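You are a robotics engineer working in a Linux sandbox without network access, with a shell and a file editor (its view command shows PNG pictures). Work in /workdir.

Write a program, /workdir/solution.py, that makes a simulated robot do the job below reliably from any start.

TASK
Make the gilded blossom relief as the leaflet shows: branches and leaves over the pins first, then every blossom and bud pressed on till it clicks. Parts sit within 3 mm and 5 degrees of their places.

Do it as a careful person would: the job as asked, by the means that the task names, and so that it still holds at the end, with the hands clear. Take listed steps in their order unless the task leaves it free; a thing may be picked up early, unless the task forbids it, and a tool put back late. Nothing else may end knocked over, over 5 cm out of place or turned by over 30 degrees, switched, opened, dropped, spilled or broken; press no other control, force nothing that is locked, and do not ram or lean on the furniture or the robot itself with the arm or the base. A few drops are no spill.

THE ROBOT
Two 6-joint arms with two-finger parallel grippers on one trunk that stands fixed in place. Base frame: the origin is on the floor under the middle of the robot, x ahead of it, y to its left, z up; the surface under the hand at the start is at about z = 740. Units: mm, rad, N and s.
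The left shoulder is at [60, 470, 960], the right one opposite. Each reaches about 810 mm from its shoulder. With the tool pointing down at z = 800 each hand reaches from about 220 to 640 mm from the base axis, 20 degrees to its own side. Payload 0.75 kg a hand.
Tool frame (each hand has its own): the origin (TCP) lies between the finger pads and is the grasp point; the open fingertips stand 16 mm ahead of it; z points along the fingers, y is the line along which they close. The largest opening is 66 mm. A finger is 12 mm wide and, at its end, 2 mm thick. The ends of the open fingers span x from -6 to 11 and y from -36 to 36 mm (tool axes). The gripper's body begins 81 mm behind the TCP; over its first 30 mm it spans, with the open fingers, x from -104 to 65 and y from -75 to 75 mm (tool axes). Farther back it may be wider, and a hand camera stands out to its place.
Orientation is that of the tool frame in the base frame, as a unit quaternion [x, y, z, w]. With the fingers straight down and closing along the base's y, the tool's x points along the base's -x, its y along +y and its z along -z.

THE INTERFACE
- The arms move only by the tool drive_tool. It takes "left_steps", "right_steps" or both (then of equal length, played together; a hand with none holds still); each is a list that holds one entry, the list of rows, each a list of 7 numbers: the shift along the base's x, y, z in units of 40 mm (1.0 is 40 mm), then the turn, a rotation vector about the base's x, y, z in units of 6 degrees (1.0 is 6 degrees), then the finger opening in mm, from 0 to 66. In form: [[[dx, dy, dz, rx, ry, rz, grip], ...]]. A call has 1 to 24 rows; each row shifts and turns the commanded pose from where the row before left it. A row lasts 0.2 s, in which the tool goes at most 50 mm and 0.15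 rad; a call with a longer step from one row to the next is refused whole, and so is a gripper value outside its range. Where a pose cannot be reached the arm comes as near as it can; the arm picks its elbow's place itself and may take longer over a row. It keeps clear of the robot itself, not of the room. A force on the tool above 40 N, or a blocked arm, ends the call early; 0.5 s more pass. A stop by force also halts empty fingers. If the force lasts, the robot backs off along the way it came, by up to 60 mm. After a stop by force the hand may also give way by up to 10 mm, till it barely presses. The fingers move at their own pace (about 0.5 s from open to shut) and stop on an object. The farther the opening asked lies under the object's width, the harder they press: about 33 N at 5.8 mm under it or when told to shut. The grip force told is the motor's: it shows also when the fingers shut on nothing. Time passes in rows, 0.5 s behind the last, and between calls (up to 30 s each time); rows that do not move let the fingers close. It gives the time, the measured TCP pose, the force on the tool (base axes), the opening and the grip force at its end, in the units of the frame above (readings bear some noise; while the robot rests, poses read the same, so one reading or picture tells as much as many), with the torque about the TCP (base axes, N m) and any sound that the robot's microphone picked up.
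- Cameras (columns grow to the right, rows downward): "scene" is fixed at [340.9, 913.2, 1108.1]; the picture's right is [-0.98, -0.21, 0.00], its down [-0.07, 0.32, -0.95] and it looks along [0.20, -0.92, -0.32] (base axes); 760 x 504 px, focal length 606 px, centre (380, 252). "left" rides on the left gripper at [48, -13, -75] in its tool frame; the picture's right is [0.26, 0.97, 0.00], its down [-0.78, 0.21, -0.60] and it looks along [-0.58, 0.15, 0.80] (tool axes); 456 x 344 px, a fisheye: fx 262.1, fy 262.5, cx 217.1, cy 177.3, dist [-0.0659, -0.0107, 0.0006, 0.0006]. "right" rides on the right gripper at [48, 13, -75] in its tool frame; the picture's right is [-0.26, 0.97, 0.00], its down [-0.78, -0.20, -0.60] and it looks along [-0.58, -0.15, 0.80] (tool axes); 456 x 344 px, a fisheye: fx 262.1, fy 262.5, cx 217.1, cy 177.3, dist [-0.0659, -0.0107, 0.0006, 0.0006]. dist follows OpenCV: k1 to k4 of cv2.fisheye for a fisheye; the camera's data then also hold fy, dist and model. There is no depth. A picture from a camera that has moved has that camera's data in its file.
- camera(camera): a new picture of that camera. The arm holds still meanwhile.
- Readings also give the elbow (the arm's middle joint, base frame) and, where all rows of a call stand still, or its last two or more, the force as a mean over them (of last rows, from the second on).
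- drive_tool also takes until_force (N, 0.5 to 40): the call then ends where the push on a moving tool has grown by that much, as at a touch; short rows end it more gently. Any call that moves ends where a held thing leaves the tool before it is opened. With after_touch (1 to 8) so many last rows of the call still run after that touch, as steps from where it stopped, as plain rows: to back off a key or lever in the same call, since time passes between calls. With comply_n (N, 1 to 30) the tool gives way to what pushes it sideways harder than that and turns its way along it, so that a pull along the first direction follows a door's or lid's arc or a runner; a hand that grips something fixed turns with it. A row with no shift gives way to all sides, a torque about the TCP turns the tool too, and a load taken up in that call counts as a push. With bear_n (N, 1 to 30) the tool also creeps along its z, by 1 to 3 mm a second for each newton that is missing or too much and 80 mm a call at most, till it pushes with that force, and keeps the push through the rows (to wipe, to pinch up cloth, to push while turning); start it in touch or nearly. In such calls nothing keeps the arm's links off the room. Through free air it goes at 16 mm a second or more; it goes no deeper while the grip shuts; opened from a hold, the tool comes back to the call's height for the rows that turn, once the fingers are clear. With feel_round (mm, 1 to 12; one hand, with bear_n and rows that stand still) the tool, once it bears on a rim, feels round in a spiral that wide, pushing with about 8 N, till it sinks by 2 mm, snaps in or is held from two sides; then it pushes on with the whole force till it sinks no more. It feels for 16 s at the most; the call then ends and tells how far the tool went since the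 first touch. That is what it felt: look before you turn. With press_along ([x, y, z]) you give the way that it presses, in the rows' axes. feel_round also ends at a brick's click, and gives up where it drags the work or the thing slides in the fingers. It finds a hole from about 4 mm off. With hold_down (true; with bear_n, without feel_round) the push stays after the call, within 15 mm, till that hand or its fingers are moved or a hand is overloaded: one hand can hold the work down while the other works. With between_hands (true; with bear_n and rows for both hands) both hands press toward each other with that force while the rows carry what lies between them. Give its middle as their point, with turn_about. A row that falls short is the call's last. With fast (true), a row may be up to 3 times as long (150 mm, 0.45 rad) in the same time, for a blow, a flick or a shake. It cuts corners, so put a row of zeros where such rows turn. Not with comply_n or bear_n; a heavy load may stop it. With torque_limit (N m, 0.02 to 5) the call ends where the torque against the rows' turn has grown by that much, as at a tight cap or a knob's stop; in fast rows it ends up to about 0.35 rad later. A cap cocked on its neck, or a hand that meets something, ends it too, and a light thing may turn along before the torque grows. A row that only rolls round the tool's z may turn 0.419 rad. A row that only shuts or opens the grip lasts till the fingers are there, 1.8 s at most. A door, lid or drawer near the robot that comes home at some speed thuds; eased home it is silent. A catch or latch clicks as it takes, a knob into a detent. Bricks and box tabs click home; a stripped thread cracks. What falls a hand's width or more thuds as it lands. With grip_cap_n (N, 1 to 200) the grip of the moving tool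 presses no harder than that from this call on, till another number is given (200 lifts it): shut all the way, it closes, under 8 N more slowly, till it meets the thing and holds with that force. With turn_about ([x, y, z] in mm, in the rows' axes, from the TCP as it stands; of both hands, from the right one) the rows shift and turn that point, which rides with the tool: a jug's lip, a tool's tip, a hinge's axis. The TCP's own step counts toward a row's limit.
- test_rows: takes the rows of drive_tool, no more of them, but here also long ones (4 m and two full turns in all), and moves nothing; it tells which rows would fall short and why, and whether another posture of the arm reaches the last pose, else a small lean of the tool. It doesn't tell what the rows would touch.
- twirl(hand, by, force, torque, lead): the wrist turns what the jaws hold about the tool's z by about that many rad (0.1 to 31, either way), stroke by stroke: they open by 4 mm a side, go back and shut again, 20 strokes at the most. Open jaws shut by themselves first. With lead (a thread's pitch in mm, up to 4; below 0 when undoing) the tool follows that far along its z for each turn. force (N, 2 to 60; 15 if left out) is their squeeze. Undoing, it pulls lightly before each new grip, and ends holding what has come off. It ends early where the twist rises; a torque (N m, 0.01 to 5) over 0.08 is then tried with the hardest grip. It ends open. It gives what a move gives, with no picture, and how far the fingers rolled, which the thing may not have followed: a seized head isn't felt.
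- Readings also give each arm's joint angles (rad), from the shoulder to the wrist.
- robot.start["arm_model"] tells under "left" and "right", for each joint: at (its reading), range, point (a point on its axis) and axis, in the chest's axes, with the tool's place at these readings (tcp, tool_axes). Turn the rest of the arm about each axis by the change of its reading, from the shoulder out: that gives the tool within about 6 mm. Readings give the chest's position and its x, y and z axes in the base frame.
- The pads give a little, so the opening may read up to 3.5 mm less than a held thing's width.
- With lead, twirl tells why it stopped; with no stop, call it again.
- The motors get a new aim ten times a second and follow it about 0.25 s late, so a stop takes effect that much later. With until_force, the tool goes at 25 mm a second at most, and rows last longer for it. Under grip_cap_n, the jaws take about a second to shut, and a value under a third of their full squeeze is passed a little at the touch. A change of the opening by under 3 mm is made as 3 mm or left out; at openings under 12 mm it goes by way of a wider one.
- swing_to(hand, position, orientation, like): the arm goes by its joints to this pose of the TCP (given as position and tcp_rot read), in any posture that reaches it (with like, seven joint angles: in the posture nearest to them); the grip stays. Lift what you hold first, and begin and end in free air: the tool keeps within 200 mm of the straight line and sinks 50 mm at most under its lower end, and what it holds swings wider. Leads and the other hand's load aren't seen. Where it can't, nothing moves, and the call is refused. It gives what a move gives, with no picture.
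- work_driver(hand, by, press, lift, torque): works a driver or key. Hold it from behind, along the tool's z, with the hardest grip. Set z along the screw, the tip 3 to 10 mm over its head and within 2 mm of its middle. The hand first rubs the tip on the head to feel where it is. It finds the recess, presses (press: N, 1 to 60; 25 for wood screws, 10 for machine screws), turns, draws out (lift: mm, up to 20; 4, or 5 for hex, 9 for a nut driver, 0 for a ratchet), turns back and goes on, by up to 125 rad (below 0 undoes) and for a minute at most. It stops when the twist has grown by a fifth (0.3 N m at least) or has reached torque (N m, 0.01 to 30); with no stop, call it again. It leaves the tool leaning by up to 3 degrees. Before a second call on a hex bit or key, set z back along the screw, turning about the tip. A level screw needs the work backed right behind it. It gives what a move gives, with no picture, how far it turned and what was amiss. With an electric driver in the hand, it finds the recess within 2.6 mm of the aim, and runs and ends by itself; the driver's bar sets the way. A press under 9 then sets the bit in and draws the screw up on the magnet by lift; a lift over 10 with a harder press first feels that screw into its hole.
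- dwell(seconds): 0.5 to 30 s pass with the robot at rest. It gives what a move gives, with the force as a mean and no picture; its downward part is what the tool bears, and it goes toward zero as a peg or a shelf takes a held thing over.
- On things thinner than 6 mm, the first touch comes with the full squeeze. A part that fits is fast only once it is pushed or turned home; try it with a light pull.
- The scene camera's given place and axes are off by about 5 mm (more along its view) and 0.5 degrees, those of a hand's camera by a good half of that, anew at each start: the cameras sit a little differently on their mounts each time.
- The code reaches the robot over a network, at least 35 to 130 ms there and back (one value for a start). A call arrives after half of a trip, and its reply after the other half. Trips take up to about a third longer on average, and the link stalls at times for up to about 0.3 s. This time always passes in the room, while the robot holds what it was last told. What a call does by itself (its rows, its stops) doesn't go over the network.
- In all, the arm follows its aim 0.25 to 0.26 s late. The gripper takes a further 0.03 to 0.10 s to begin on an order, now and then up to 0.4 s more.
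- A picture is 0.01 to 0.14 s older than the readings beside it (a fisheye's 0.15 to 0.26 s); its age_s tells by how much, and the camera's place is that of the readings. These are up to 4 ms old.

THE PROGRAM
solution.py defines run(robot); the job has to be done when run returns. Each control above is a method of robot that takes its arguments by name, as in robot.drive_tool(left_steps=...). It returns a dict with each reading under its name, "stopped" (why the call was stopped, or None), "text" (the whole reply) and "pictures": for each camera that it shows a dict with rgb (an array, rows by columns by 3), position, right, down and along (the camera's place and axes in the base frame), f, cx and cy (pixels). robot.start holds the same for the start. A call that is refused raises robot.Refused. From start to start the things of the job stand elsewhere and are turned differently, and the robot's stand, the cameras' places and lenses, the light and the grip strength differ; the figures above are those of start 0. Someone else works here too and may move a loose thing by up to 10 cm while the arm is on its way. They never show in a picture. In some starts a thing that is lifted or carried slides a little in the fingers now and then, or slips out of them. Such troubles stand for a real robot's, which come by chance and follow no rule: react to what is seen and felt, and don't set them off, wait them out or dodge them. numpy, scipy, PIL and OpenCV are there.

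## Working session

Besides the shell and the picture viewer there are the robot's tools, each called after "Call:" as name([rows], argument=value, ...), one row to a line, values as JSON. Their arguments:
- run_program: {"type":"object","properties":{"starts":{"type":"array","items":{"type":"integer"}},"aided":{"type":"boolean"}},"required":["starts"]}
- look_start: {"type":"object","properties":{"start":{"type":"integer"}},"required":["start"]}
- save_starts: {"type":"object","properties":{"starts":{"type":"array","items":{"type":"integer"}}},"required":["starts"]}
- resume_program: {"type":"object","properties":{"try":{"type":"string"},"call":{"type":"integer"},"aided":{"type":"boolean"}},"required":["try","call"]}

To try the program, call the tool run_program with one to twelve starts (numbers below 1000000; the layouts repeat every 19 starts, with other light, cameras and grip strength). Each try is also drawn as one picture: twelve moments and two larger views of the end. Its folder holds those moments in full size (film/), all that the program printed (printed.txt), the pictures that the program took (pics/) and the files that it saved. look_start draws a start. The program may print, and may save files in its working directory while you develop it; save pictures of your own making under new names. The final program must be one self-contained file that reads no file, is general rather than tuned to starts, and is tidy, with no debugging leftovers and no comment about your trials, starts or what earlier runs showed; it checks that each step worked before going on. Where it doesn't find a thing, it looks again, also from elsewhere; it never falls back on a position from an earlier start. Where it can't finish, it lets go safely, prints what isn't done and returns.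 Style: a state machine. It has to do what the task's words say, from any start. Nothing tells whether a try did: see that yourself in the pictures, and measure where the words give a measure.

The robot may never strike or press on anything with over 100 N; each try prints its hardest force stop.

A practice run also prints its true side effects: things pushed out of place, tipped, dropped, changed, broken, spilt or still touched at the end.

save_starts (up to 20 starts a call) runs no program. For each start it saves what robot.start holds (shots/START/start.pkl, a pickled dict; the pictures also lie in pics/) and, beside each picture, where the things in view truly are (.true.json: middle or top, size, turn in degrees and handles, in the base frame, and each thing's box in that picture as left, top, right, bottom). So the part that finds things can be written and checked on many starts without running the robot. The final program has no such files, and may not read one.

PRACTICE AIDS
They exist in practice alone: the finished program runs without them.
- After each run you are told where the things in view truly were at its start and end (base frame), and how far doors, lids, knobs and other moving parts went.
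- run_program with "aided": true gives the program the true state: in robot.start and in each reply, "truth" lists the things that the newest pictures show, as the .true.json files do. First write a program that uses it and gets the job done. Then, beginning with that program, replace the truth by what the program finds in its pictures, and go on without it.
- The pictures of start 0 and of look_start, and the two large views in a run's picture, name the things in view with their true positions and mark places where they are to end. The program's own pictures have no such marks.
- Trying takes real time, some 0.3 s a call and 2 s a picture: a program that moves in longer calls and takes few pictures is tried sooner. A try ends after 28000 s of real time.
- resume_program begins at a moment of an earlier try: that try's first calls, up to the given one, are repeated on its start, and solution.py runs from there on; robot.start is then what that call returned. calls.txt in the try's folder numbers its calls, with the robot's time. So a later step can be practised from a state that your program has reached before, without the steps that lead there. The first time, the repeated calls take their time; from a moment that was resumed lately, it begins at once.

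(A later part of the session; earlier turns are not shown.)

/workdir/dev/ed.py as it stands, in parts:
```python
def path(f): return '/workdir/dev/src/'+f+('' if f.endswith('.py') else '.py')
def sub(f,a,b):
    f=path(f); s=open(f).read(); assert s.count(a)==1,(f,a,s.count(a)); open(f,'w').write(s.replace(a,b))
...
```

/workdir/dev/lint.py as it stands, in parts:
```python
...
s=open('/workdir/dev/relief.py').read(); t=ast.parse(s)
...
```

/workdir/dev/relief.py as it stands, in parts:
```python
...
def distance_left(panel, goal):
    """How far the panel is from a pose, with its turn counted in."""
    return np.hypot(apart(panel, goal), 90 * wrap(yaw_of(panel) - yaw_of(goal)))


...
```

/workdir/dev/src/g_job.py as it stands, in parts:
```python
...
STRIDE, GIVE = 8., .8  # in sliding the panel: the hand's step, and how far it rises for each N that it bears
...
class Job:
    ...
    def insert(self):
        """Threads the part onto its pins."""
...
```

```bash
cd /workdir/dev; cat xp.py; wc -l src/*.py; cat src/g_job.py
```

```text
"""dev only: pull and push the bare panel, with different gives"""
import tracer
from tracer import *
tracer.checkpoint=lambda *a:None
def setup(j):
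    gives=[(15,.3),(10,.3),(15,0),(15,.3)]
    def choose():
        return j.put_back
    fin=j.finish
    def finish():
        log('RESULT give',R.STRIDE,R.GIVE,'left %.0f'%distance_left(j.scene.panel,j.home),'sb',j.setbacks)
        if not gives: return fin
        R.STRIDE,R.GIVE=gives.pop(0); j.setbacks=0; return j.plan_pull
    j.choose=choose; j.finish=finish; j.report=lambda:None; R.STRIDE,R.GIVE=gives.pop(0); j.run()
def run(robot): tracer.run(robot,setup)
   120 src/a_geometry.py
   230 src/b_shapes.py
   196 src/c_vision.py
   195 src/d_arm.py
   336 src/e_scene.py
   477 src/f_plan.py
   667 src/g_job.py
  2221 total


# ---------------------------------------------------------------- the job

WORK_POSE = 360, -32, -np.pi / 2  # x, y and yaw of the panel at which the arms reach all its pins
CLEAR = 68.  # the height over the table at which the hand travels
MOST_SETBACKS, MOST_ERRANDS = 20, 150
ROSETTE_FLATS = 33.3
STRIDE, GIVE = 8., .8  # in sliding the panel: the hand's step, and how far it rises for each N that it bears
SWEEPS = [(-.8, 0), (-1.8, 0), (-1.2, .9), (-1.2, -.9), (-2.6, 0)]  # where tries at a pin begin: outward, across
STEPS = [BRANCHES, [LEAF], [WHITE, PINK, BUD]]
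FIRST_VIEWS = [(370, 300), (560, 300), (480, 480), (340, 110)]  # for the left arm; mirrored for the right
MORE_VIEWS = [(660, 200), (640, 420), (330, 480), (480, 200), (600, 40), (260, 250), (450, 600), (440, 370)]


class Dropped(Exception):
    """The part has left the fingers."""


class Job:
    """A state machine: each method from `calibrate` on is a state and returns the next one."""

    def __init__(self, robot):
        self.robot, self.arms = robot, [Arm(robot, side) for side in ('left', 'right')]
        self.scene = Scene(self.arms)
        self.planner = Planner(self.scene, self.arms)
        self.arm = self.errand = self.stroke = self.hold = None
        self.home = None     # where the panel lay at first
        self.panel = None    # the panel's pose as the working hand saw it last
        self.seat = None     # the held part's goal in the panel's axes
        self.lost = None     # the kind of part to hunt for, and where it was last
        self.stuck = None    # a part that can't be gripped where it lies
        self.trouble = None  # why the job has to be given up
        self.step = 0        # of the leaflet
        self.setbacks = 0    # since a part was last fitted
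        self.misses = 0      # of the held part's pins
        self.errands = 0

    def run(self):
        state = self.calibrate
        while state:
            try:
                state = state()
            except Dropped:
                state = self.recover
            except self.robot.Refused:
                state = self.report if self.trouble else self.set_down if self.hold else self.finish
                self.trouble = 'the robot refused a move'

    def setback(self, state):
        self.setbacks += 1
        return state

    def lose(self, kind, pose):
        self.lost = kind.upright, pose[:2, 3]
        return self.setback(self.hunt)

    def giving_up(self):
        if not self.trouble and (self.setbacks > MOST_SETBACKS or self.errands > MOST_ERRANDS):
            self.trouble = 'too many tries went wrong'
        return bool(self.trouble)

    # -------- moving and looking

    def use(self, arm):
        """Makes an arm the working one, with the other out of its way."""
        for other in self.arms:
            if other is not arm:
                self.park(other)
        self.arm = arm

    def park(self, arm):
        if not arm.parked:
            self.arm, point = arm, (300, 560 * arm.sign, 960)
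            self.travel(frame(pointing(arm.bearing(point), 0), point))
            arm.parked = True

    def check_hold(self):
        if self.hold and self.arm.opening < 3:
            raise Dropped

    def extremes(self):
        """The points of the hand and of what it holds that may come lowest, in the tool's axes."""
        held = [] if self.hold is None else [apply(self.hold.pose, self.hold.kind.skin)]
        return np.vstack([TIP, HAND_BODY] + held)

    def rise(self, height):
        """Goes straight up till the hand and what it holds are that high over the table."""
        tool = self.arm.tool()
        missing = self.scene.table + height - apply(tool, self.extremes())[:, 2].min()
        if missing > 5:
            self.arm.move([shift(0, 0, missing) @ tool])
            self.check_hold()

    def travel(self, goal):
        self.rise(CLEAR)
        self.arm.move(self.arm.route(goal, self.extremes()))
        self.check_hold()

    def settle(self, goal, tolerance, point=TIP, askew=.03):
        """Brings a point of the tool onto its goal, in free air; tells whether it came near."""
        for _ in range(4):
            miss, turn = self.arm.miss(goal, point), norm(logm(goal[:3, :3].T @ self.arm.tool()[:3, :3]))
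            if norm(miss) > 12 or turn > askew:
                self.arm.move([goal], 12)
            elif norm(miss * (1, 1, .5)) > tolerance:
                self.arm.nudge(miss, point)
            self.check_hold()
            if self.arm.halted:
                return False
            if self.arm.force[2] > 12:
                self.arm.press(0)
                break
        return norm(self.arm.miss(goal, point)) < tolerance + 3

    def look(self):
        return self.scene.view(self.arm, self.arm.photograph())

    def look_at(self, target, distance, swing=0., roll=0., least_tilt=0.):
        """Looks with the tool pointing at a target, leaning no more than the reach needs."""
        arm, target = self.arm, np.array([*target[:2], self.scene.table + 10])
        for tilt in np.arange(least_tilt, .9, .03):
            turn = pointing(arm.bearing(target) + swing, tilt) @ rz(roll)
            tool = frame(turn, target - distance * turn[:, 2])
            if arm.stretch(tool) < REACH - 10:
                break
        if self.hold is None:
            arm.grip = OPEN
        self.travel(tool)
        return self.look()

    def nearer_arm(self, point):
        return min(self.arms, key=lambda arm: arm.distance(point) - (80 if arm is self.arm else 0))

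    def find_panel(self, view=None):
        """Tells whether a view shows the panel; if it doesn't, finds it from higher up and from other sides."""
        targets = [self.scene.panel[:2, 3]] * 2 + [(450, 0), (560, 0), (380, 120), (380, -120)]
        for number, target in enumerate([None] + targets if view else targets):
            if target is not None:
                view = self.look_at(target, 260, roll=.5 * (number % 3 - 1))
            if self.scene.find_panel(view, self.in_hand()):
                self.panel = view.panel
                return target is None
        self.trouble = 'the panel is not to be found'
        return False

    def in_hand(self):
        return [] if self.hold is None else [(self.errand.kind.solids, self.arm.fingers @ self.hold.pose)]

    def missing(self):
        """The kinds of which fewer parts are known than there are open places."""
        return [kind for kind in KINDS if sum(part.kind.upright is kind for part in self.scene.parts)
                < sum(place.kind is kind and place.filled is None for place in self.scene.places)]

    def survey(self, target, distance, roll=0.):
        view = self.look_at(target, distance, roll=roll)
        self.scene.find_panel(view, anywhere=False)
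        return view

    def look_round(self, target, distance, tilt):
        """Views of a point from two sides, taken as they are asked for."""
        arm, *tools = self.planner.viewpoints(target, distance, tilt, self.arm, self.setbacks)
        for tool in tools:
            self.use(arm)
            arm.grip = OPEN
            self.travel(tool)
            view = self.look()
            self.scene.find_panel(view, anywhere=False)
            yield view

    def follow_up(self, view, kind, target):
        """Goes near to what looks most like a kind in a view, any way up; tells whether that is one."""
        tried, (distance, half) = [], (200, 40) if kind in BRANCHES else (175, 25)
        for match in self.scene.find_fallen([view], kind, target, 200):
            point = apply(match.pose, [0, 0, kind.level])
            if match.score > .4 and len(tried) < 2 and all(norm(point - other) > 25 for other in tried):
                tried.append(point)
                for best in self.scene.find_fallen(list(self.look_round(point, distance, .35)), kind, point, half)[:1]:
                    if best.score > .62:
                        self.scene.add_fallen(kind, best.pose)
                        return True
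        return False

    # -------- gripping, and getting a part onto its pins

    def gripping_pose(self):
        """The tool's pose for the errand's grip on its part, if the arm can take it."""
        arm, part, grip = self.errand.arm, self.errand.part, self.errand.grip
        return self.planner.best_turn(arm, part.kind, grip.tool, grip, part.pose, self.planner.columns(part))[1]

    def grip_flats(self, tool):
        """A rosette gripped over its corners twists in the fingers, so the hand turns till it closes on two flats."""
        arm, part, grip = self.arm, self.errand.part, self.errand.grip
        columns = self.planner.columns(part)
        ways = [[part.pose @ frame(rz(turn * sense)) @ inv(part.pose) @ tool for turn in (15 * DEG, 30 * DEG)]
                for sense in (1, -1)]
        for turned in min(ways, key=lambda way: self.planner.cost(arm, way[-1], grip, columns)):
            if arm.opening < ROSETTE_FLATS + .8 or self.planner.cost(arm, turned, grip, columns) > TIGHT:
                break
            arm.set_grip(grip.opening)
            self.settle(shift(0, 0, 7) @ turned, 2)
            self.settle(turned, 1)
            arm.set_grip(0)

    def outward(self):
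        """Level axes at the hand: away from the shoulder, and across."""
        return rz(self.arm.bearing(self.arm.tool()[:3, 3]))

    def held_at(self, height, out=0., across=0.):
        """The tool's pose with the part's underside over its seat, that high over the table."""
        offset = self.outward() @ [out, across, height - self.seat[2, 3]]
        return shift(offset) @ self.panel @ self.seat @ inv(self.hold.pose)

    def held_now(self):
        """The held part's pose in the panel's axes."""
        return inv(self.panel) @ self.arm.tool() @ self.hold.pose

    def height(self):
        return self.held_now()[2, 3]

    def off_seat(self):
        """How far the held part is from over its seat: outward and across."""
        return (self.outward().T @ self.panel[:3, :3] @ (self.held_now() - self.seat)[:3, 3])[:2]

    def step_to(self, *where):
        point = self.hold.pose[:3, 3]
        self.arm.nudge(self.arm.miss(self.held_at(*where), point), point, free=False)
        self.check_hold()

    def descend(self, height, out=0., across=0.):
        """Lets the part down in short steps till it is at the height or rests on something; tells which."""
        forces = []
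        while self.height() > height + .7 and len(forces) < 9:
            before = self.height()
            self.step_to(max(before - 2.5, height - .5), out, across)
            forces.append(self.arm.force[2])
            if before - self.height() < 1.3 and forces[-1] > min(*forces, 3) + 2.5:
                break
        return self.height() < height + 1

    def pass_ledge(self, ledge, out, across):
        """Lets the part down inward of its seat; if it comes to rest on the ledge, sweeps it outward till it drops."""
        if self.descend(ledge - 3.7, out, across):
            return True
        for _ in range(7):
            out = max(self.off_seat()[0] + 1, out + .4)
            self.step_to(self.height() - (.6 if self.arm.force[2] > 7 else 1.5), out, across)
            if self.height() < ledge - 2.7 or self.off_seat()[0] > 2.3:
                break
        return self.height() < ledge - 2.7

    def press_till_click(self, forces, point):
        """Presses harder and harder, unless the hand slides off."""
        start = apply(self.arm.tool(), point)
        for force in forces:
            if self.arm.clicked or norm((apply(self.arm.tool(), point) - start) * (1, 1, .4)) > 3.5:
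                break
            self.arm.press(force, point)
        self.arm.press(0)

    def lift_off(self):
        self.arm.press(0)
        self.rise(PIN_TOP + 12)

    def let_go(self, back_off=0):
        self.arm.press(0)
        self.hold = None
        self.arm.set_grip(self.errand.grip.width + 12)
        if back_off:
            self.arm.move([self.arm.tool() @ shift(0, 0, -back_off)], 12)
        self.rise(CLEAR)

    # -------- the states

    def calibrate(self):
        """Each hand looks at the panel from several sides, which tells the arm's errors; then both seek the parts."""
        for arm in self.arms:
            self.use(arm)
            self.find_panel()
            if self.trouble:
                return self.finish
            for distance, swing, roll, tilt in ((140, -.4, 0, .2), (130, .5, -.3, 0), (130, 0, .6, .5)):
                middle = self.scene.panel[:2, 3]
                self.find_panel(self.look_at(middle, distance, swing * arm.sign, roll * arm.sign, tilt))
        self.scene.settle_waists()
        for arm, (x, y) in product(self.arms[::-1], FIRST_VIEWS):
            self.use(arm)
            self.scene.find_parts(self.survey((x, y * arm.sign), 200), (x, y * arm.sign))
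        return self.search if self.missing() else self.plan_pull

    def search(self):
        """Looks for missing parts all over the table; after setbacks also for such as have tumbled."""
        roll = .6 * ((self.setbacks + 1) % 3 - 1)
        sides = self.arms[::-1] if self.missing()[0] in CLICKING else self.arms
        for arm, (x, y) in product(sides, MORE_VIEWS + FIRST_VIEWS):
            if not self.missing():
                break
            self.use(arm)
            target = x, y * arm.sign
            view = self.survey(target, 170, roll)
            lookalikes = BRANCHES if self.missing()[0] in BRANCHES else []
            self.scene.find_parts(view, target, list(dict.fromkeys(lookalikes + self.missing())))
            if self.setbacks > 1:
                for kind in self.missing():
                    self.follow_up(view, kind, target)
        if self.missing():
            self.setbacks += 2
        return self.plan_pull

    def hunt(self):
        """Looks for a part that fell or was moved, round about where it was last."""
        kind, last = self.lost
        for off in (0, 0), *CIRCLE[4::8] * 160:
            target = np.r_[np.clip(last + off, (250, -600), (780, 600)), self.scene.table + 10]
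            if any(self.follow_up(view, kind, target) for view in self.look_round(target, 290, .1)):
< truncated lines 339-381 >
...0 if stroke.pinched else miss[2] < -6
            if arm.halted or slipped or norm(miss) > 50:
                break
            if not stroke.pinched:  # bearing down on the panel's edge would lock it on the table
                miss[2] = max(miss[2], GIVE * (arm.force[2] - 12), 0)
            arm.nudge(miss * min(1, 25 / norm(miss)), free=False)
        arm.press(0)
        gone = -arm.miss(tool) - (move - stroke.move)
        if stroke.pinched:
            arm.set_grip(stroke.opening)
        else:
            arm.nudge(-4 * move / norm(move))
        scene.loosen_panel(8, .08, slid(before, stroke.handle, gone)[-1])
        self.rise(CLEAR + 20)
        self.find_panel(self.look_at(scene.panel[:2, 3], 160))
        scene.carry_along(before)
        return after if distance_left(scene.panel, stroke.poses[-1]) < norm(move) / 2 else self.setback(after)

    def choose(self):
        """Picks the next errand of the leaflet's current step."""
        if self.giving_up():
            return self.put_back
        waiting = [[place for place in self.scene.places if place.kind is kind and place.filled is None]
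                   for kind in STEPS[self.step]]
        if not any(waiting):
            return self.inspect
        for places in filter(None, waiting):
            self.errand = self.planner.fitting(places, self.setbacks)
            if self.errand:
                return self.pick
        self.use(self.nearer_arm(self.scene.panel[:3, 3]))
        self.find_panel()
        if self.missing():
            return self.setback(self.search)
        stuck = [part for part in self.scene.parts if part.kind.upright in STEPS[self.step]]
        self.stuck = stuck[self.setbacks % len(stuck)]
        return self.drag

    def drag(self):
        """Draws a part that can't be gripped out of its corner, or nearer to the arm, and looks for it anew."""
        part = self.stuck
        way = self.planner.dragging(part)
        far = min(arm.distance(part.pose[:2, 3]) for arm in self.arms) > FAR_REACH
        if far and part.kind.upright is LEAF and (way is None or self.setbacks > 1):
            return self.plan_rake
        if way:
            arm, start, end = way
            self.use(arm)
            arm.grip = OPEN
            self.travel(stand_off(arm, part.pose @ start, CLEAR))
            if self.scene.refit(self.look(), part, .5):
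                tool, arm.grip = part.pose @ start, 0
                if self.settle(stand_off(arm, tool, 14), 2.5) and self.settle(shift(0, 0, 3) @ tool, .8):
                    arm.move([shift(0, 0, -5) @ part.pose @ pose for pose in way_between(start, end)], 2, free=False)
        self.scene.parts.remove(part)
        return self.lose(part.kind, part.pose)

    def plan_rake(self):
        """A rosette beyond the fingers' reach is raked in with a branch, which comes off its pins for that."""
        scene = self.scene
        for place in scene.places:
            if place.kind is RAKE and place.filled is not None:
                scene.parts.append(Part(RAKE, scene.panel @ place.filled, True))
                place.filled = None
        branch = next((part for part in scene.parts if part.kind is RAKE), None)
        self.errand = branch and self.planner.raking(branch, self.stuck, self.setbacks)
        return self.pick if self.errand else self.setback(self.plan_pull)

    def rake(self):
        """Lays the branch's free end behind the far part and draws that in."""
        arm, grip, part = self.arm, self.errand.grip, self.errand.far_part
        way = self.planner.sweep(arm, grip, part, self.planner.columns(part), self.setbacks)[1]
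        tools = [pose @ grip.raking @ inv(self.hold.pose) for pose in way]
        self.travel(shift(0, 0, CLEAR) @ tools[0])
        if self.settle(shift(0, 0, 18) @ tools[0], 2.5):
            arm.move(tools, 5, free=False)
            part.pose, part.known = way[-1] @ shift(-RAKE_GAP, 0, 0) @ inv(way[0]) @ part.pose, False
        return self.setback(self.set_down)

    def pick(self):
        """Comes down to the errand's part in two stages, and finds it anew at each."""
        arm, part = self.errand.arm, self.errand.part
        self.errands += 1
        self.use(arm)
        for height, opening in (CLEAR, OPEN), (27, self.errand.grip.opening + 2):
            tool = self.gripping_pose()
            if tool is None:
                return self.setback(self.plan_pull)
            arm.grip = opening
            if height == CLEAR:
                self.travel(stand_off(arm, tool, height))
            elif not self.settle(stand_off(arm, tool, height), 2.5):
                return self.setback(self.plan_pull)
            if not self.scene.refit(self.look(), part, .55 if part.known else .75):
                self.scene.parts.remove(part)
                return self.lose(part.kind, part.pose)
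        return self.grasp

    def grasp(self):
        """Shuts the fingers on the part and sees by their opening that they have it."""
        errand, tool = self.errand, self.gripping_pose()
        arm, part, grip = errand.arm, errand.part, errand.grip
        arm.grip = grip.opening
        if tool is None or not (self.settle(shift(0, 0, 9) @ tool, 2.5) and self.settle(tool, 1)):
            return self.setback(self.plan_pull)
        arm.set_grip(0)
        self.scene.parts.remove(part)
        if part.kind is LEAF:
            self.grip_flats(tool)
        if not -7 < arm.opening - grip.width < 5 or arm.opening < 3:
            arm.set_grip(grip.opening)
            return self.lose(part.kind, part.pose)
        self.hold, self.misses = errand.take(), 0
        return self.carry if errand.place else self.rake if errand.far_part else self.set_down

    def carry(self):
        """Brings the part over its place, turned so that the hand has most room."""
        arm, place = self.arm, self.errand.place
        self.panel = self.scene.panel
        tool = self.planner.best_turn(arm, place.kind, inv(self.hold.pose), self.errand.grip, self.panel @ place.pose,
                                      self.planner.columns(place))[1]
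        if tool is None or self.giving_up():
            return self.setback(self.set_down)
        self.seat = inv(self.panel) @ tool @ self.hold.pose
        self.travel(self.held_at(CLEAR))
        return self.align

    def align(self):
        """Sees the part and the panel in one picture, and comes down to just over the pins."""
        while True:
            planned, view = self.held_at(CLEAR), self.look()
            if not self.scene.fit_held(view, self.hold):
                return self.setback(self.set_down)
            if not self.find_panel(view):
                return self.setback(self.carry)
            change = untwist(inv(planned) @ self.held_at(CLEAR))
            if norm(change[:3]) > .12 or norm(change[3:]) > 10:
                return self.setback(self.carry)
            if self.height() < PIN_TOP + 14 and norm(change[:3]) < .04:
                unsure = self.hold.kind is BUD or (self.hold.kind in CLICKING and self.misses)
                return self.gauge if unsure and not self.hold.gauged else self.insert
            if not self.settle(self.held_at(PIN_TOP + 9), 1.5, self.hold.pose[:3, 3], .012):
                return self.setback(self.carry)

    def gauge(self):
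        """Rests the socket's rim on the pin, which tells how deep the part really sits in the fingers."""
        self.settle(self.held_at(PIN_TOP + 4, 0, 4.7), 1, self.hold.pose[:3, 3])
        if not self.descend(PIN_TOP - 5, 0, 4.7):
            self.hold.gauge(inv(self.arm.fingers)[:3, 3], np.clip(self.height() - PIN_TOP, -4, 4))
        self.lift_off()
        return self.insert

    def insert(self):
        """Threads the part onto its pins."""
        kind, point = self.hold.kind, self.hold.pose[:3, 3]
        out, across = SWEEPS[self.misses % len(SWEEPS)]
        if kind in CLICKING:
            out -= .6
        self.arm.clicked = False
        self.settle(self.held_at(PIN_TOP + 6, out, across), 1.5, point, .012)
        self.settle(self.held_at(PIN_TOP + 3, out, across), .6, point)
        self.scene.loosen_panel(1, .005)
        if not (self.pass_ledge(PIN_TOP, out, across) or self.arm.clicked):
            return self.withdraw
        if kind in CLICKING:
            self.descend(SHOULDER + 2.5)
        elif self.pass_ledge(SHOULDER, out - .3, across):
            self.descend(FACE)
        else:
            return self.withdraw
        return self.fasten

    def fasten(self):
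        """Sees that the part sits square on its pins, presses it on if it clicks, and lets go."""
        arm, kind, place = self.arm, self.hold.kind, self.errand.place
        if not arm.clicked:
            view = self.look()
            if not (self.scene.fit_held(view, self.hold) and self.find_panel(view)):
                return self.withdraw
            error = inv(self.seat) @ self.held_now()
            if (norm(error[:2, 3]) > 3 or error[2, 3] > (5 if kind in CLICKING else 3) or lean_of(error) > 6 * DEG
                    or (abs(yaw_of(error)) > 3 * DEG and kind is not BUD)):
                return self.withdraw
        if kind in CLICKING:
            self.press_till_click((7, 12, 17, 22, 27), self.hold.pose[:3, 3])
            if not arm.clicked and norm(self.off_seat()) > 3:
                return self.withdraw
        place.filled = self.seat
        self.let_go()
        return self.check

    def withdraw(self):
        """Lifts a part that has missed its pins, for another try."""
        self.lift_off()
        self.misses += 1
        return self.setback(self.align if self.misses < 6 else self.set_down)

    def check(self):
        """Sees whether the part that was let go sits in its place, and whether it has been heard to click."""
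        arm, place = self.arm, self.errand.place
        arm.set_grip(OPEN)
        view = self.look()
        self.find_panel(view)
        seated = self.scene.check_place(view, place)
        if not seated:
            view = self.look_at(apply(self.scene.panel, place.pose[:3, 3]), 110, roll=.4)
            self.find_panel(view)
            seated = self.scene.check_place(view, place)
        place.clicked, arm.clicked = place.clicked or (arm.clicked and place.kind in CLICKING), False
        if place.clicked or (seated and place.kind not in CLICKING):
            self.setbacks = 0
            return self.choose
        place.presses += 1
        return self.press_home if seated and place.presses % 4 else self.reopen

    def press_home(self):
        """Presses a blossom that hasn't clicked in the fingers with the shut fingertips."""
        arm, place = self.arm, self.errand.place
        top = apply(self.panel @ place.filled, [0, 0, place.kind.discs[0, 3]])
        tools = [Grip(top, arm.bearing(top), tilt, top[2] - 5 * np.sin(tilt), 0).tool for tilt in TILTS[:4]]
        tool = next((tool for tool in tools if arm.reaches(tool)), tools[-1])
        arm.grip = 0
        self.travel(shift(0, 0, 30) @ tool)
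        self.find_panel(self.look())
        tool = shift(apply(self.panel @ place.filled, [0, 0, place.kind.discs[0, 3]]) - top) @ tool
        if self.settle(shift(0, 0, 8) @ tool, 1.5) and self.settle(shift(0, 0, 2.5) @ tool, .7):
            arm.nudge(arm.miss(shift(0, 0, -1) @ tool), free=False)
            self.press_till_click((8, 16, 22, 28, 33, 37), TIP)
        self.rise(CLEAR + 10)
        return self.check

    def reopen(self):
        """A part that doesn't sit right counts as loose again."""
        place = self.errand.place
        place.filled = None
        self.step = min(self.step, next(n for n, kinds in enumerate(STEPS) if place.kind in kinds))
        return self.lose(place.kind, self.scene.panel @ place.pose)

    def set_down(self):
        """Puts the held part on the table and sees how it lies."""
        errand, arm, scene = self.errand, self.arm, self.scene
        self.travel(shift(0, 0, CLEAR) @ self.planner.landing(errand, self.hold)[0])
        scene.fit_held(self.look(), self.hold)
        tool, *swivel = self.planner.landing(errand, self.hold)
        self.travel(shift(0, 0, CLEAR) @ tool)
        self.settle(shift(0, 0, 8) @ tool, 2.5)
        for height in (3, -1.5):
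            arm.nudge(arm.miss(shift(0, 0, height) @ tool), free=False)
        if swivel:
            arm.move(swivel, 8, free=False)
        self.check_hold()
        self.let_go(back_off=25)
        part, arm.grip = Part(errand.kind, errand.spot, True), OPEN
        if errand.part.kind in KINDS:
            self.travel(stand_off(arm, tool, CLEAR))
            if scene.refit(self.look(), part, .7):
                scene.parts.append(part)
                return self.plan_pull
        return self.lose(part.kind, part.pose)

    def recover(self):
        """A part has slipped out of the fingers."""
        self.hold = None
        self.scene.loosen_panel(1, .005)
        return self.lose(self.errand.kind, self.arm.tool())

    def inspect(self):
        """Before the next step, sees that all that has been fitted and isn't held fast still sits right."""
        scene = self.scene
        unseen = [place for place in scene.places if place.filled is not None and not scene.fast(place)]
        for u in (-70, 70):
            view = self.look_at(apply(scene.panel, [u, 0, 0]), 150)
            if self.find_panel(view):
                unseen = [place for place in unseen if not scene.check_place(view, place)]
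        for place in unseen:
            view = self.look_at(apply(scene.panel, place.pose[:3, 3]), 110, roll=-.4)
            if not (self.find_panel(view) and scene.check_place(view, place)):
                self.errand = Errand(self.arm, Part(place.kind, scene.panel @ place.filled), None, place)
                return self.check
        unfilled = {place.kind for place in scene.places if place.filled is None}
        self.step = next((step for step, kinds in enumerate(STEPS) if unfilled & set(kinds)), None)
        return self.put_back if self.step is None else self.choose

    def put_back(self):
        self.setbacks = 0
        return self.plan_push

    def plan_push(self):
        """Pushes the panel back to where it lay."""
        if self.home is None or self.setbacks > 3 or distance_left(self.scene.panel, self.home) < 20:
            return self.finish
        self.stroke = self.planner.push(self.home)
        if self.stroke is None or self.planner.clearing(self.stroke.poses, 0)[0]:
            return self.finish
        return self.slide

    def finish(self):
        """Takes both hands clear."""
        for arm in self.arms:
            self.park(arm)
        return self.report

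    def report(self):
        undone = [str(place) for place in self.scene.places
                  if place.filled is None or (place.kind in CLICKING and not place.clicked)]
        print('Not done, as %s: %s.' % (self.trouble, ', '.join(undone)) if undone else 'The relief is made.')


def run(robot):
    Job(robot).run()
```

```bash
cd /workdir/dev; sed -n 325,380p src/g_job.py; grep -n "def distance_left" -A8 src/*.py; grep -n "def push" -A40 src/f_plan.py
```

```text
            return self.pick
        goal, begun = flat(*WORK_POSE[:2], self.scene.table, WORK_POSE[2]), self.seat is not None
        if distance_left(self.scene.panel, goal) < (40 if begun and self.setbacks < 3 else 20):
            return self.choose
        self.stroke = self.planner.pull(goal)
        if self.stroke is None:
            return self.choose
        way = self.stroke.poses + way_between(self.stroke.poses[-1], goal)
        in_the_way, self.errand = self.planner.clearing(way, self.setbacks)
        if self.errand:
            return self.pick
        return self.setback(self.choose) if in_the_way else self.slide

    def slide(self):
        """Pulls or pushes the panel by one stroke and sees where it has got to."""
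        stroke, scene = self.stroke, self.scene
        arm, before = stroke.arm, stroke.poses[0]
        after = self.plan_pull if stroke.pinched else self.plan_push
        self.use(arm)
        arm.grip = OPEN
        view = None if stroke.pinched else self.look_at(before[:2, 3], 160)
        self.travel(shift(0, 0, CLEAR) @ before @ stroke.tool)
        if not self.find_panel(view or self.look()) or distance_left(self.panel, before) > 12:
            return self.setback(after)
        if self.home is None:
            self.home = scene.panel
        tool, arm.grip = self.panel @ stroke.tool, stroke.opening
        if not (self.settle(shift(0, 0, 22) @ tool, 2) and self.settle(tool, 1.5)):
            return self.setback(after)
        arm.set_grip(0)
        move = stroke.move * (1 + stroke.gap / norm(stroke.move))
        for share in [*np.linspace(0, 1, int(norm(move) / STRIDE) + 2)[1:], 1]:
            miss = arm.miss(shift(move * share) @ tool)
            slipped = not 3 < arm.opening < 10 if stroke.pinched else miss[2] < -6
            if arm.halted or slipped or norm(miss) > 50:
                break
            if not stroke.pinched:  # bearing down on the panel's edge would lock it on the table
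                miss[2] = max(miss[2], GIVE * (arm.force[2] - 12), 0)
            arm.nudge(miss * min(1, 25 / norm(miss)), free=False)
        arm.press(0)
        gone = -arm.miss(tool) - (move - stroke.move)
        if stroke.pinched:
            arm.set_grip(stroke.opening)
        else:
            arm.nudge(-4 * move / norm(move))
        scene.loosen_panel(8, .08, slid(before, stroke.handle, gone)[-1])
        self.rise(CLEAR + 20)
        self.find_panel(self.look_at(scene.panel[:2, 3], 160))
        scene.carry_along(before)
        return after if distance_left(scene.panel, stroke.poses[-1]) < norm(move) / 2 else self.setback(after)

    def choose(self):
        """Picks the next errand of the leaflet's current step."""
        if self.giving_up():
            return self.put_back
        waiting = [[place for place in self.scene.places if place.kind is kind and place.filled is None]
src/f_plan.py:185:def distance_left(panel, goal):
src/f_plan.py-186-    """How far the panel is from a pose, with its turn counted in."""
src/f_plan.py-187-    return np.hypot(apart(panel, goal), 90 * wrap(yaw_of(panel) - yaw_of(goal)))
src/f_plan.py-188-
src/f_plan.py-189-
src/f_plan.py-190-def gap_to_panel(discs, poses):
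src/f_plan.py-191-    points = np.c_[discs[:, :2], np.zeros(len(discs))]
src/f_plan.py-192-    return min((norm(np.maximum(abs(apply(inv(pose), points)[:, :2]) - HALF_PANEL, 0)) - discs[:, 2]).min()
src/f_plan.py-193-               for pose in poses)
438:    def push(self, goal):
439-        """The stroke on an edge that brings the panel nearest to a pose."""
440-        panel, ways = self.scene.panel, []
441-        wanted = (inv(panel) @ goal)[:2, 3]
442-        for inward, along in np.array([[(0, 1), (1, 0)], [(1, 0), (0, 1)], [(-1, 0), (0, 1)]]):
443-            ahead, normal = max(wanted @ inward, 0), panel[:3, :2] @ inward
444-            moves = fan(ahead * normal + np.clip(wanted @ along, -.4 * ahead, .4 * ahead) * panel[:3, :2] @ along, 80)
445-            for share in np.linspace(-.8, .8, 17):
446-                handle = (share * along - inward) * HALF_PANEL
447-                start = apply(panel, [*handle, 11]) - (PUSH_GAP + 8) * normal
448-                ways += [(handle, move, start, normal) for move in moves if move @ normal > .9 * norm(move)]
449-        return self.best_stroke(ways, goal, False)
450-
451-    def best_stroke(self, ways, goal, pinched):
452-        """Ways are a handle, its move, where the fingertips start, and the line along which they had best close."""
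453-        panel, columns, best, least = self.scene.panel, self.columns(), None, np.inf
454-        lefts = [distance_left(slid(panel, *way[:2])[-1], goal) for way in ways]
455-        if pinched:
456-            opening, least_room, skew_cost, skews = PIN_OPENING, .5, 20, (0, .4, -.4)
457-        else:
458-            opening, least_room, skew_cost, skews = 0, 5, 0, (0, .5, 1, 1.5, -.5, -1, -1.5)
459-        for left, (handle, move, start, line) in sorted(zip(lefts, ways), key=first):
460-            if left > min(least, distance_left(panel, goal) - 6):
461-                break
462-            along = heading_of(line)
463-            for arm, side, skew, tilt in product(self.arms, (1, -1), skews, TILTS[:5]):
464-                grip = Grip(start + 3 * UP, along + side * np.pi / 2 + skew, tilt, start[2], 0, skew_cost * skew ** 2)
465-                tools = [grip.tool, shift(move) @ grip.tool]
466-                cost = left + 2 * (grip.cost + sum(self.strain(arm, tool) for tool in tools))
467-                if (cost < least and self.room(grip.tool, opening, columns) > least_room
468-                        and gap_to_stand(apply(tools[1], hand_points(opening))) > 8):
469-                    best, least = Stroke(arm, grip.tool, handle, move, panel, pinched), cost
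470-        return best
471-
472-
473-def fan(move, longest):
474-    """Level moves about a wanted one."""
475-    move = move * (1, 1, 0)
476-    return [rz(turn) @ move * min(share, longest / (norm(move) + 1e-6))
477-            for turn in (0, .15, -.15, .3, -.3) for share in {1, 1 if norm(move) > longest else .7}]
```

```bash
cd /workdir/dev; cat > /tmp/e1.py <<'EOF'
import sys; sys.path.insert(0,'/workdir/dev')
from ed import sub
f='src/g_job.py'
sub(f,"STRIDE, GIVE = 8., .8  # in sliding the panel: the hand's step, and how far it rises for each N that it bears",
      "STRIDE, GIVE = 15., .3  # in sliding the panel: the hand's step, and its rise for each N that bears on it too hard")
sub(f,"self.setbacks > 3 or distance_left(self.scene.panel, self.home) < 20","self.setbacks > 6 or distance_left(self.scene.panel, self.home) < 20")
sub(f,"""        print('Not done, as %s: %s.' % (self.trouble, ', '.join(undone)) if undone else 'The relief is made.')
""","""        print('Not done, as %s: %s.' % (self.trouble, ', '.join(undone)) if undone else 'The relief is made.')
        if self.home is not None and distance_left(self.scene.panel, self.home) > 45:
            print('Not done: the panel is not back where it lay.')
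""")
EOF
cat ed.py; python3 /tmp/e1.py; cat build.py; python3 build.py x; python3 lint.py; wc ../solution.py; diff -r src src_049
```

```text
def path(f): return '/workdir/dev/src/'+f+('' if f.endswith('.py') else '.py')
def sub(f,a,b):
    f=path(f); s=open(f).read(); assert s.count(a)==1,(f,a,s.count(a)); open(f,'w').write(s.replace(a,b))
def between(f,a,b,new):
    """replace from marker a up to (not including) marker b"""
    f=path(f); s=open(f).read(); assert s.count(a)==1,(f,a,s.count(a)); i=s.index(a); j=s.index(b,i+1) if b else len(s); open(f,'w').write(s[:i]+new+s[j:])
import glob,sys
s=''.join(open(f).read() for f in sorted(glob.glob('/workdir/dev/src/*.py')))
open('/workdir/dev/relief.py','w').write(s)
if len(sys.argv)>1: open('/workdir/solution.py','w').write(s)
undefined set()
unused ['_', '__str__']
attrs? ['Refused', 'as_matrix', 'as_rotvec', 'default_rng', 'drive_tool', 'from_matrix', 'from_quat', 'uniform']
long lines 0 lines 2221
  2221  13892 112626 ../solution.py
diff -r src/g_job.py src_049/g_job.py
9d8
< STRIDE, GIVE = 8., .8  # in sliding the panel: the hand's step, and how far it rises for each N that it bears
356c355
<         for share in [*np.linspace(0, 1, int(norm(move) / STRIDE) + 2)[1:], 1]:
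---
>         for share in [*np.linspace(0, 1, int(norm(move) / 15) + 2)[1:], 1]:
358,359c357
<             slipped = not 3 < arm.opening < 10 if stroke.pinched else miss[2] < -6
<             if arm.halted or slipped or norm(miss) > 50:
---
>             if arm.halted or norm(miss) > 50 or (stroke.pinched and not 3 < arm.opening < 10):
361,362d358
<             if not stroke.pinched:  # bearing down on the panel's edge would lock it on the table
<                 miss[2] = max(miss[2], GIVE * (arm.force[2] - 12), 0)Traceback (most recent call last):
  File "/tmp/e1.py", line 4, in <module>
    sub(f,"STRIDE, GIVE = 8., .8  # in sliding the panel: the hand's step, and how far it rises for each N that it bears",
    ~~~^^^^^^^^^^^^^^^^^^^^^^^^^^^^^^^^^^^^^^^^^^^^^^^^^^^^^^^^^^^^^^^^^^^^^^^^^^^^^^^^^^^^^^^^^^^^^^^^^^^^^^^^^^^^^^^^^^^
          "STRIDE, GIVE = 15., .3  # in sliding the panel: the hand's step, and its rise for each N that bears on it too hard")
          ^^^^^^^^^^^^^^^^^^^^^^^^^^^^^^^^^^^^^^^^^^^^^^^^^^^^^^^^^^^^^^^^^^^^^^^^^^^^^^^^^^^^^^^^^^^^^^^^^^^^^^^^^^^^^^^^^^^^^
  File "/workdir/dev/ed.py", line 3, in sub
    f=path(f); s=open(f).read(); assert s.count(a)==1,(f,a,s.count(a)); open(f,'w').write(s.replace(a,b))
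                 ~~~~^^^
FileNotFoundError: [Errno 2] No such file or directory: '/workdir/dev/src/src/g_job.py'
```

```bash
cd /workdir/dev; sed -i "s#f='src/g_job.py'#f='g_job'#" /tmp/e1.py; python3 /tmp/e1.py; python3 build.py x; python3 lint.py; wc ../solution.py; diff -r src src_049; head -40 ../solution.py
```

```text
undefined set()
unused ['_', '__str__']
attrs? ['Refused', 'as_matrix', 'as_rotvec', 'default_rng', 'drive_tool', 'from_matrix', 'from_quat', 'uniform']
long lines 0 lines 2223
  2223  13913 112784 ../solution.py
diff -r src/g_job.py src_049/g_job.py
9d8
< STRIDE, GIVE = 15., .3  # in sliding the panel: the hand's step, and its rise for each N that bears on it too hard
356c355
<         for share in [*np.linspace(0, 1, int(norm(move) / STRIDE) + 2)[1:], 1]:
---
>         for share in [*np.linspace(0, 1, int(norm(move) / 15) + 2)[1:], 1]:
358,359c357
<             slipped = not 3 < arm.opening < 10 if stroke.pinched else miss[2] < -6
<             if arm.halted or slipped or norm(miss) > 50:
---
>             if arm.halted or norm(miss) > 50 or (stroke.pinched and not 3 < arm.opening < 10):
361,362d358
<             if not stroke.pinched:  # bearing down on the panel's edge would lock it on the table
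<                 miss[2] = max(miss[2], GIVE * (arm.force[2] - 12), 0)
647c643
<         if self.home is None or self.setbacks > 6 or distance_left(self.scene.panel, self.home) < 20:
---
>         if self.home is None or self.setbacks > 3 or distance_left(self.scene.panel, self.home) < 20:
664,665d659
<         if self.home is not None and distance_left(self.scene.panel, self.home) > 45:
<             print('Not done: the panel is not back where it lay.')
"""Makes the gilded blossom relief.

The hand cameras find the panel and the parts by laying solid models of them on the pictures, and the same fits keep
the arms calibrated. The panel is drawn within reach, the branches and the leaf rosettes are threaded over its pins,
every blossom and bud is pressed on till it clicks, and the panel is pushed back. `Job` is the state machine.

Lengths are in mm, angles in rad and forces in N. A pose is a 4 x 4 matrix, in the base frame unless told otherwise.
"""
from functools import cache, cached_property
from itertools import chain, combinations, islice, permutations, product

import cv2
import numpy as np
from scipy.linalg import block_diag
from scipy.optimize import linear_sum_assignment
from scipy.spatial.transform import Rotation

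UP = np.array([0., 0., 1.])
DEG = np.pi / 180


# ---------------------------------------------------------------- geometry

def first(items):
    return items[0]


def rx(a):
    return np.array([[1, 0, 0], [0, np.cos(a), -np.sin(a)], [0, np.sin(a), np.cos(a)]])


def ry(a):
    return np.array([[np.cos(a), 0, np.sin(a)], [0, 1, 0], [-np.sin(a), 0, np.cos(a)]])


def rz(a):
    return np.array([[np.cos(a), -np.sin(a), 0], [np.sin(a), np.cos(a), 0], [0, 0, 1]])


def expm(vector):
```

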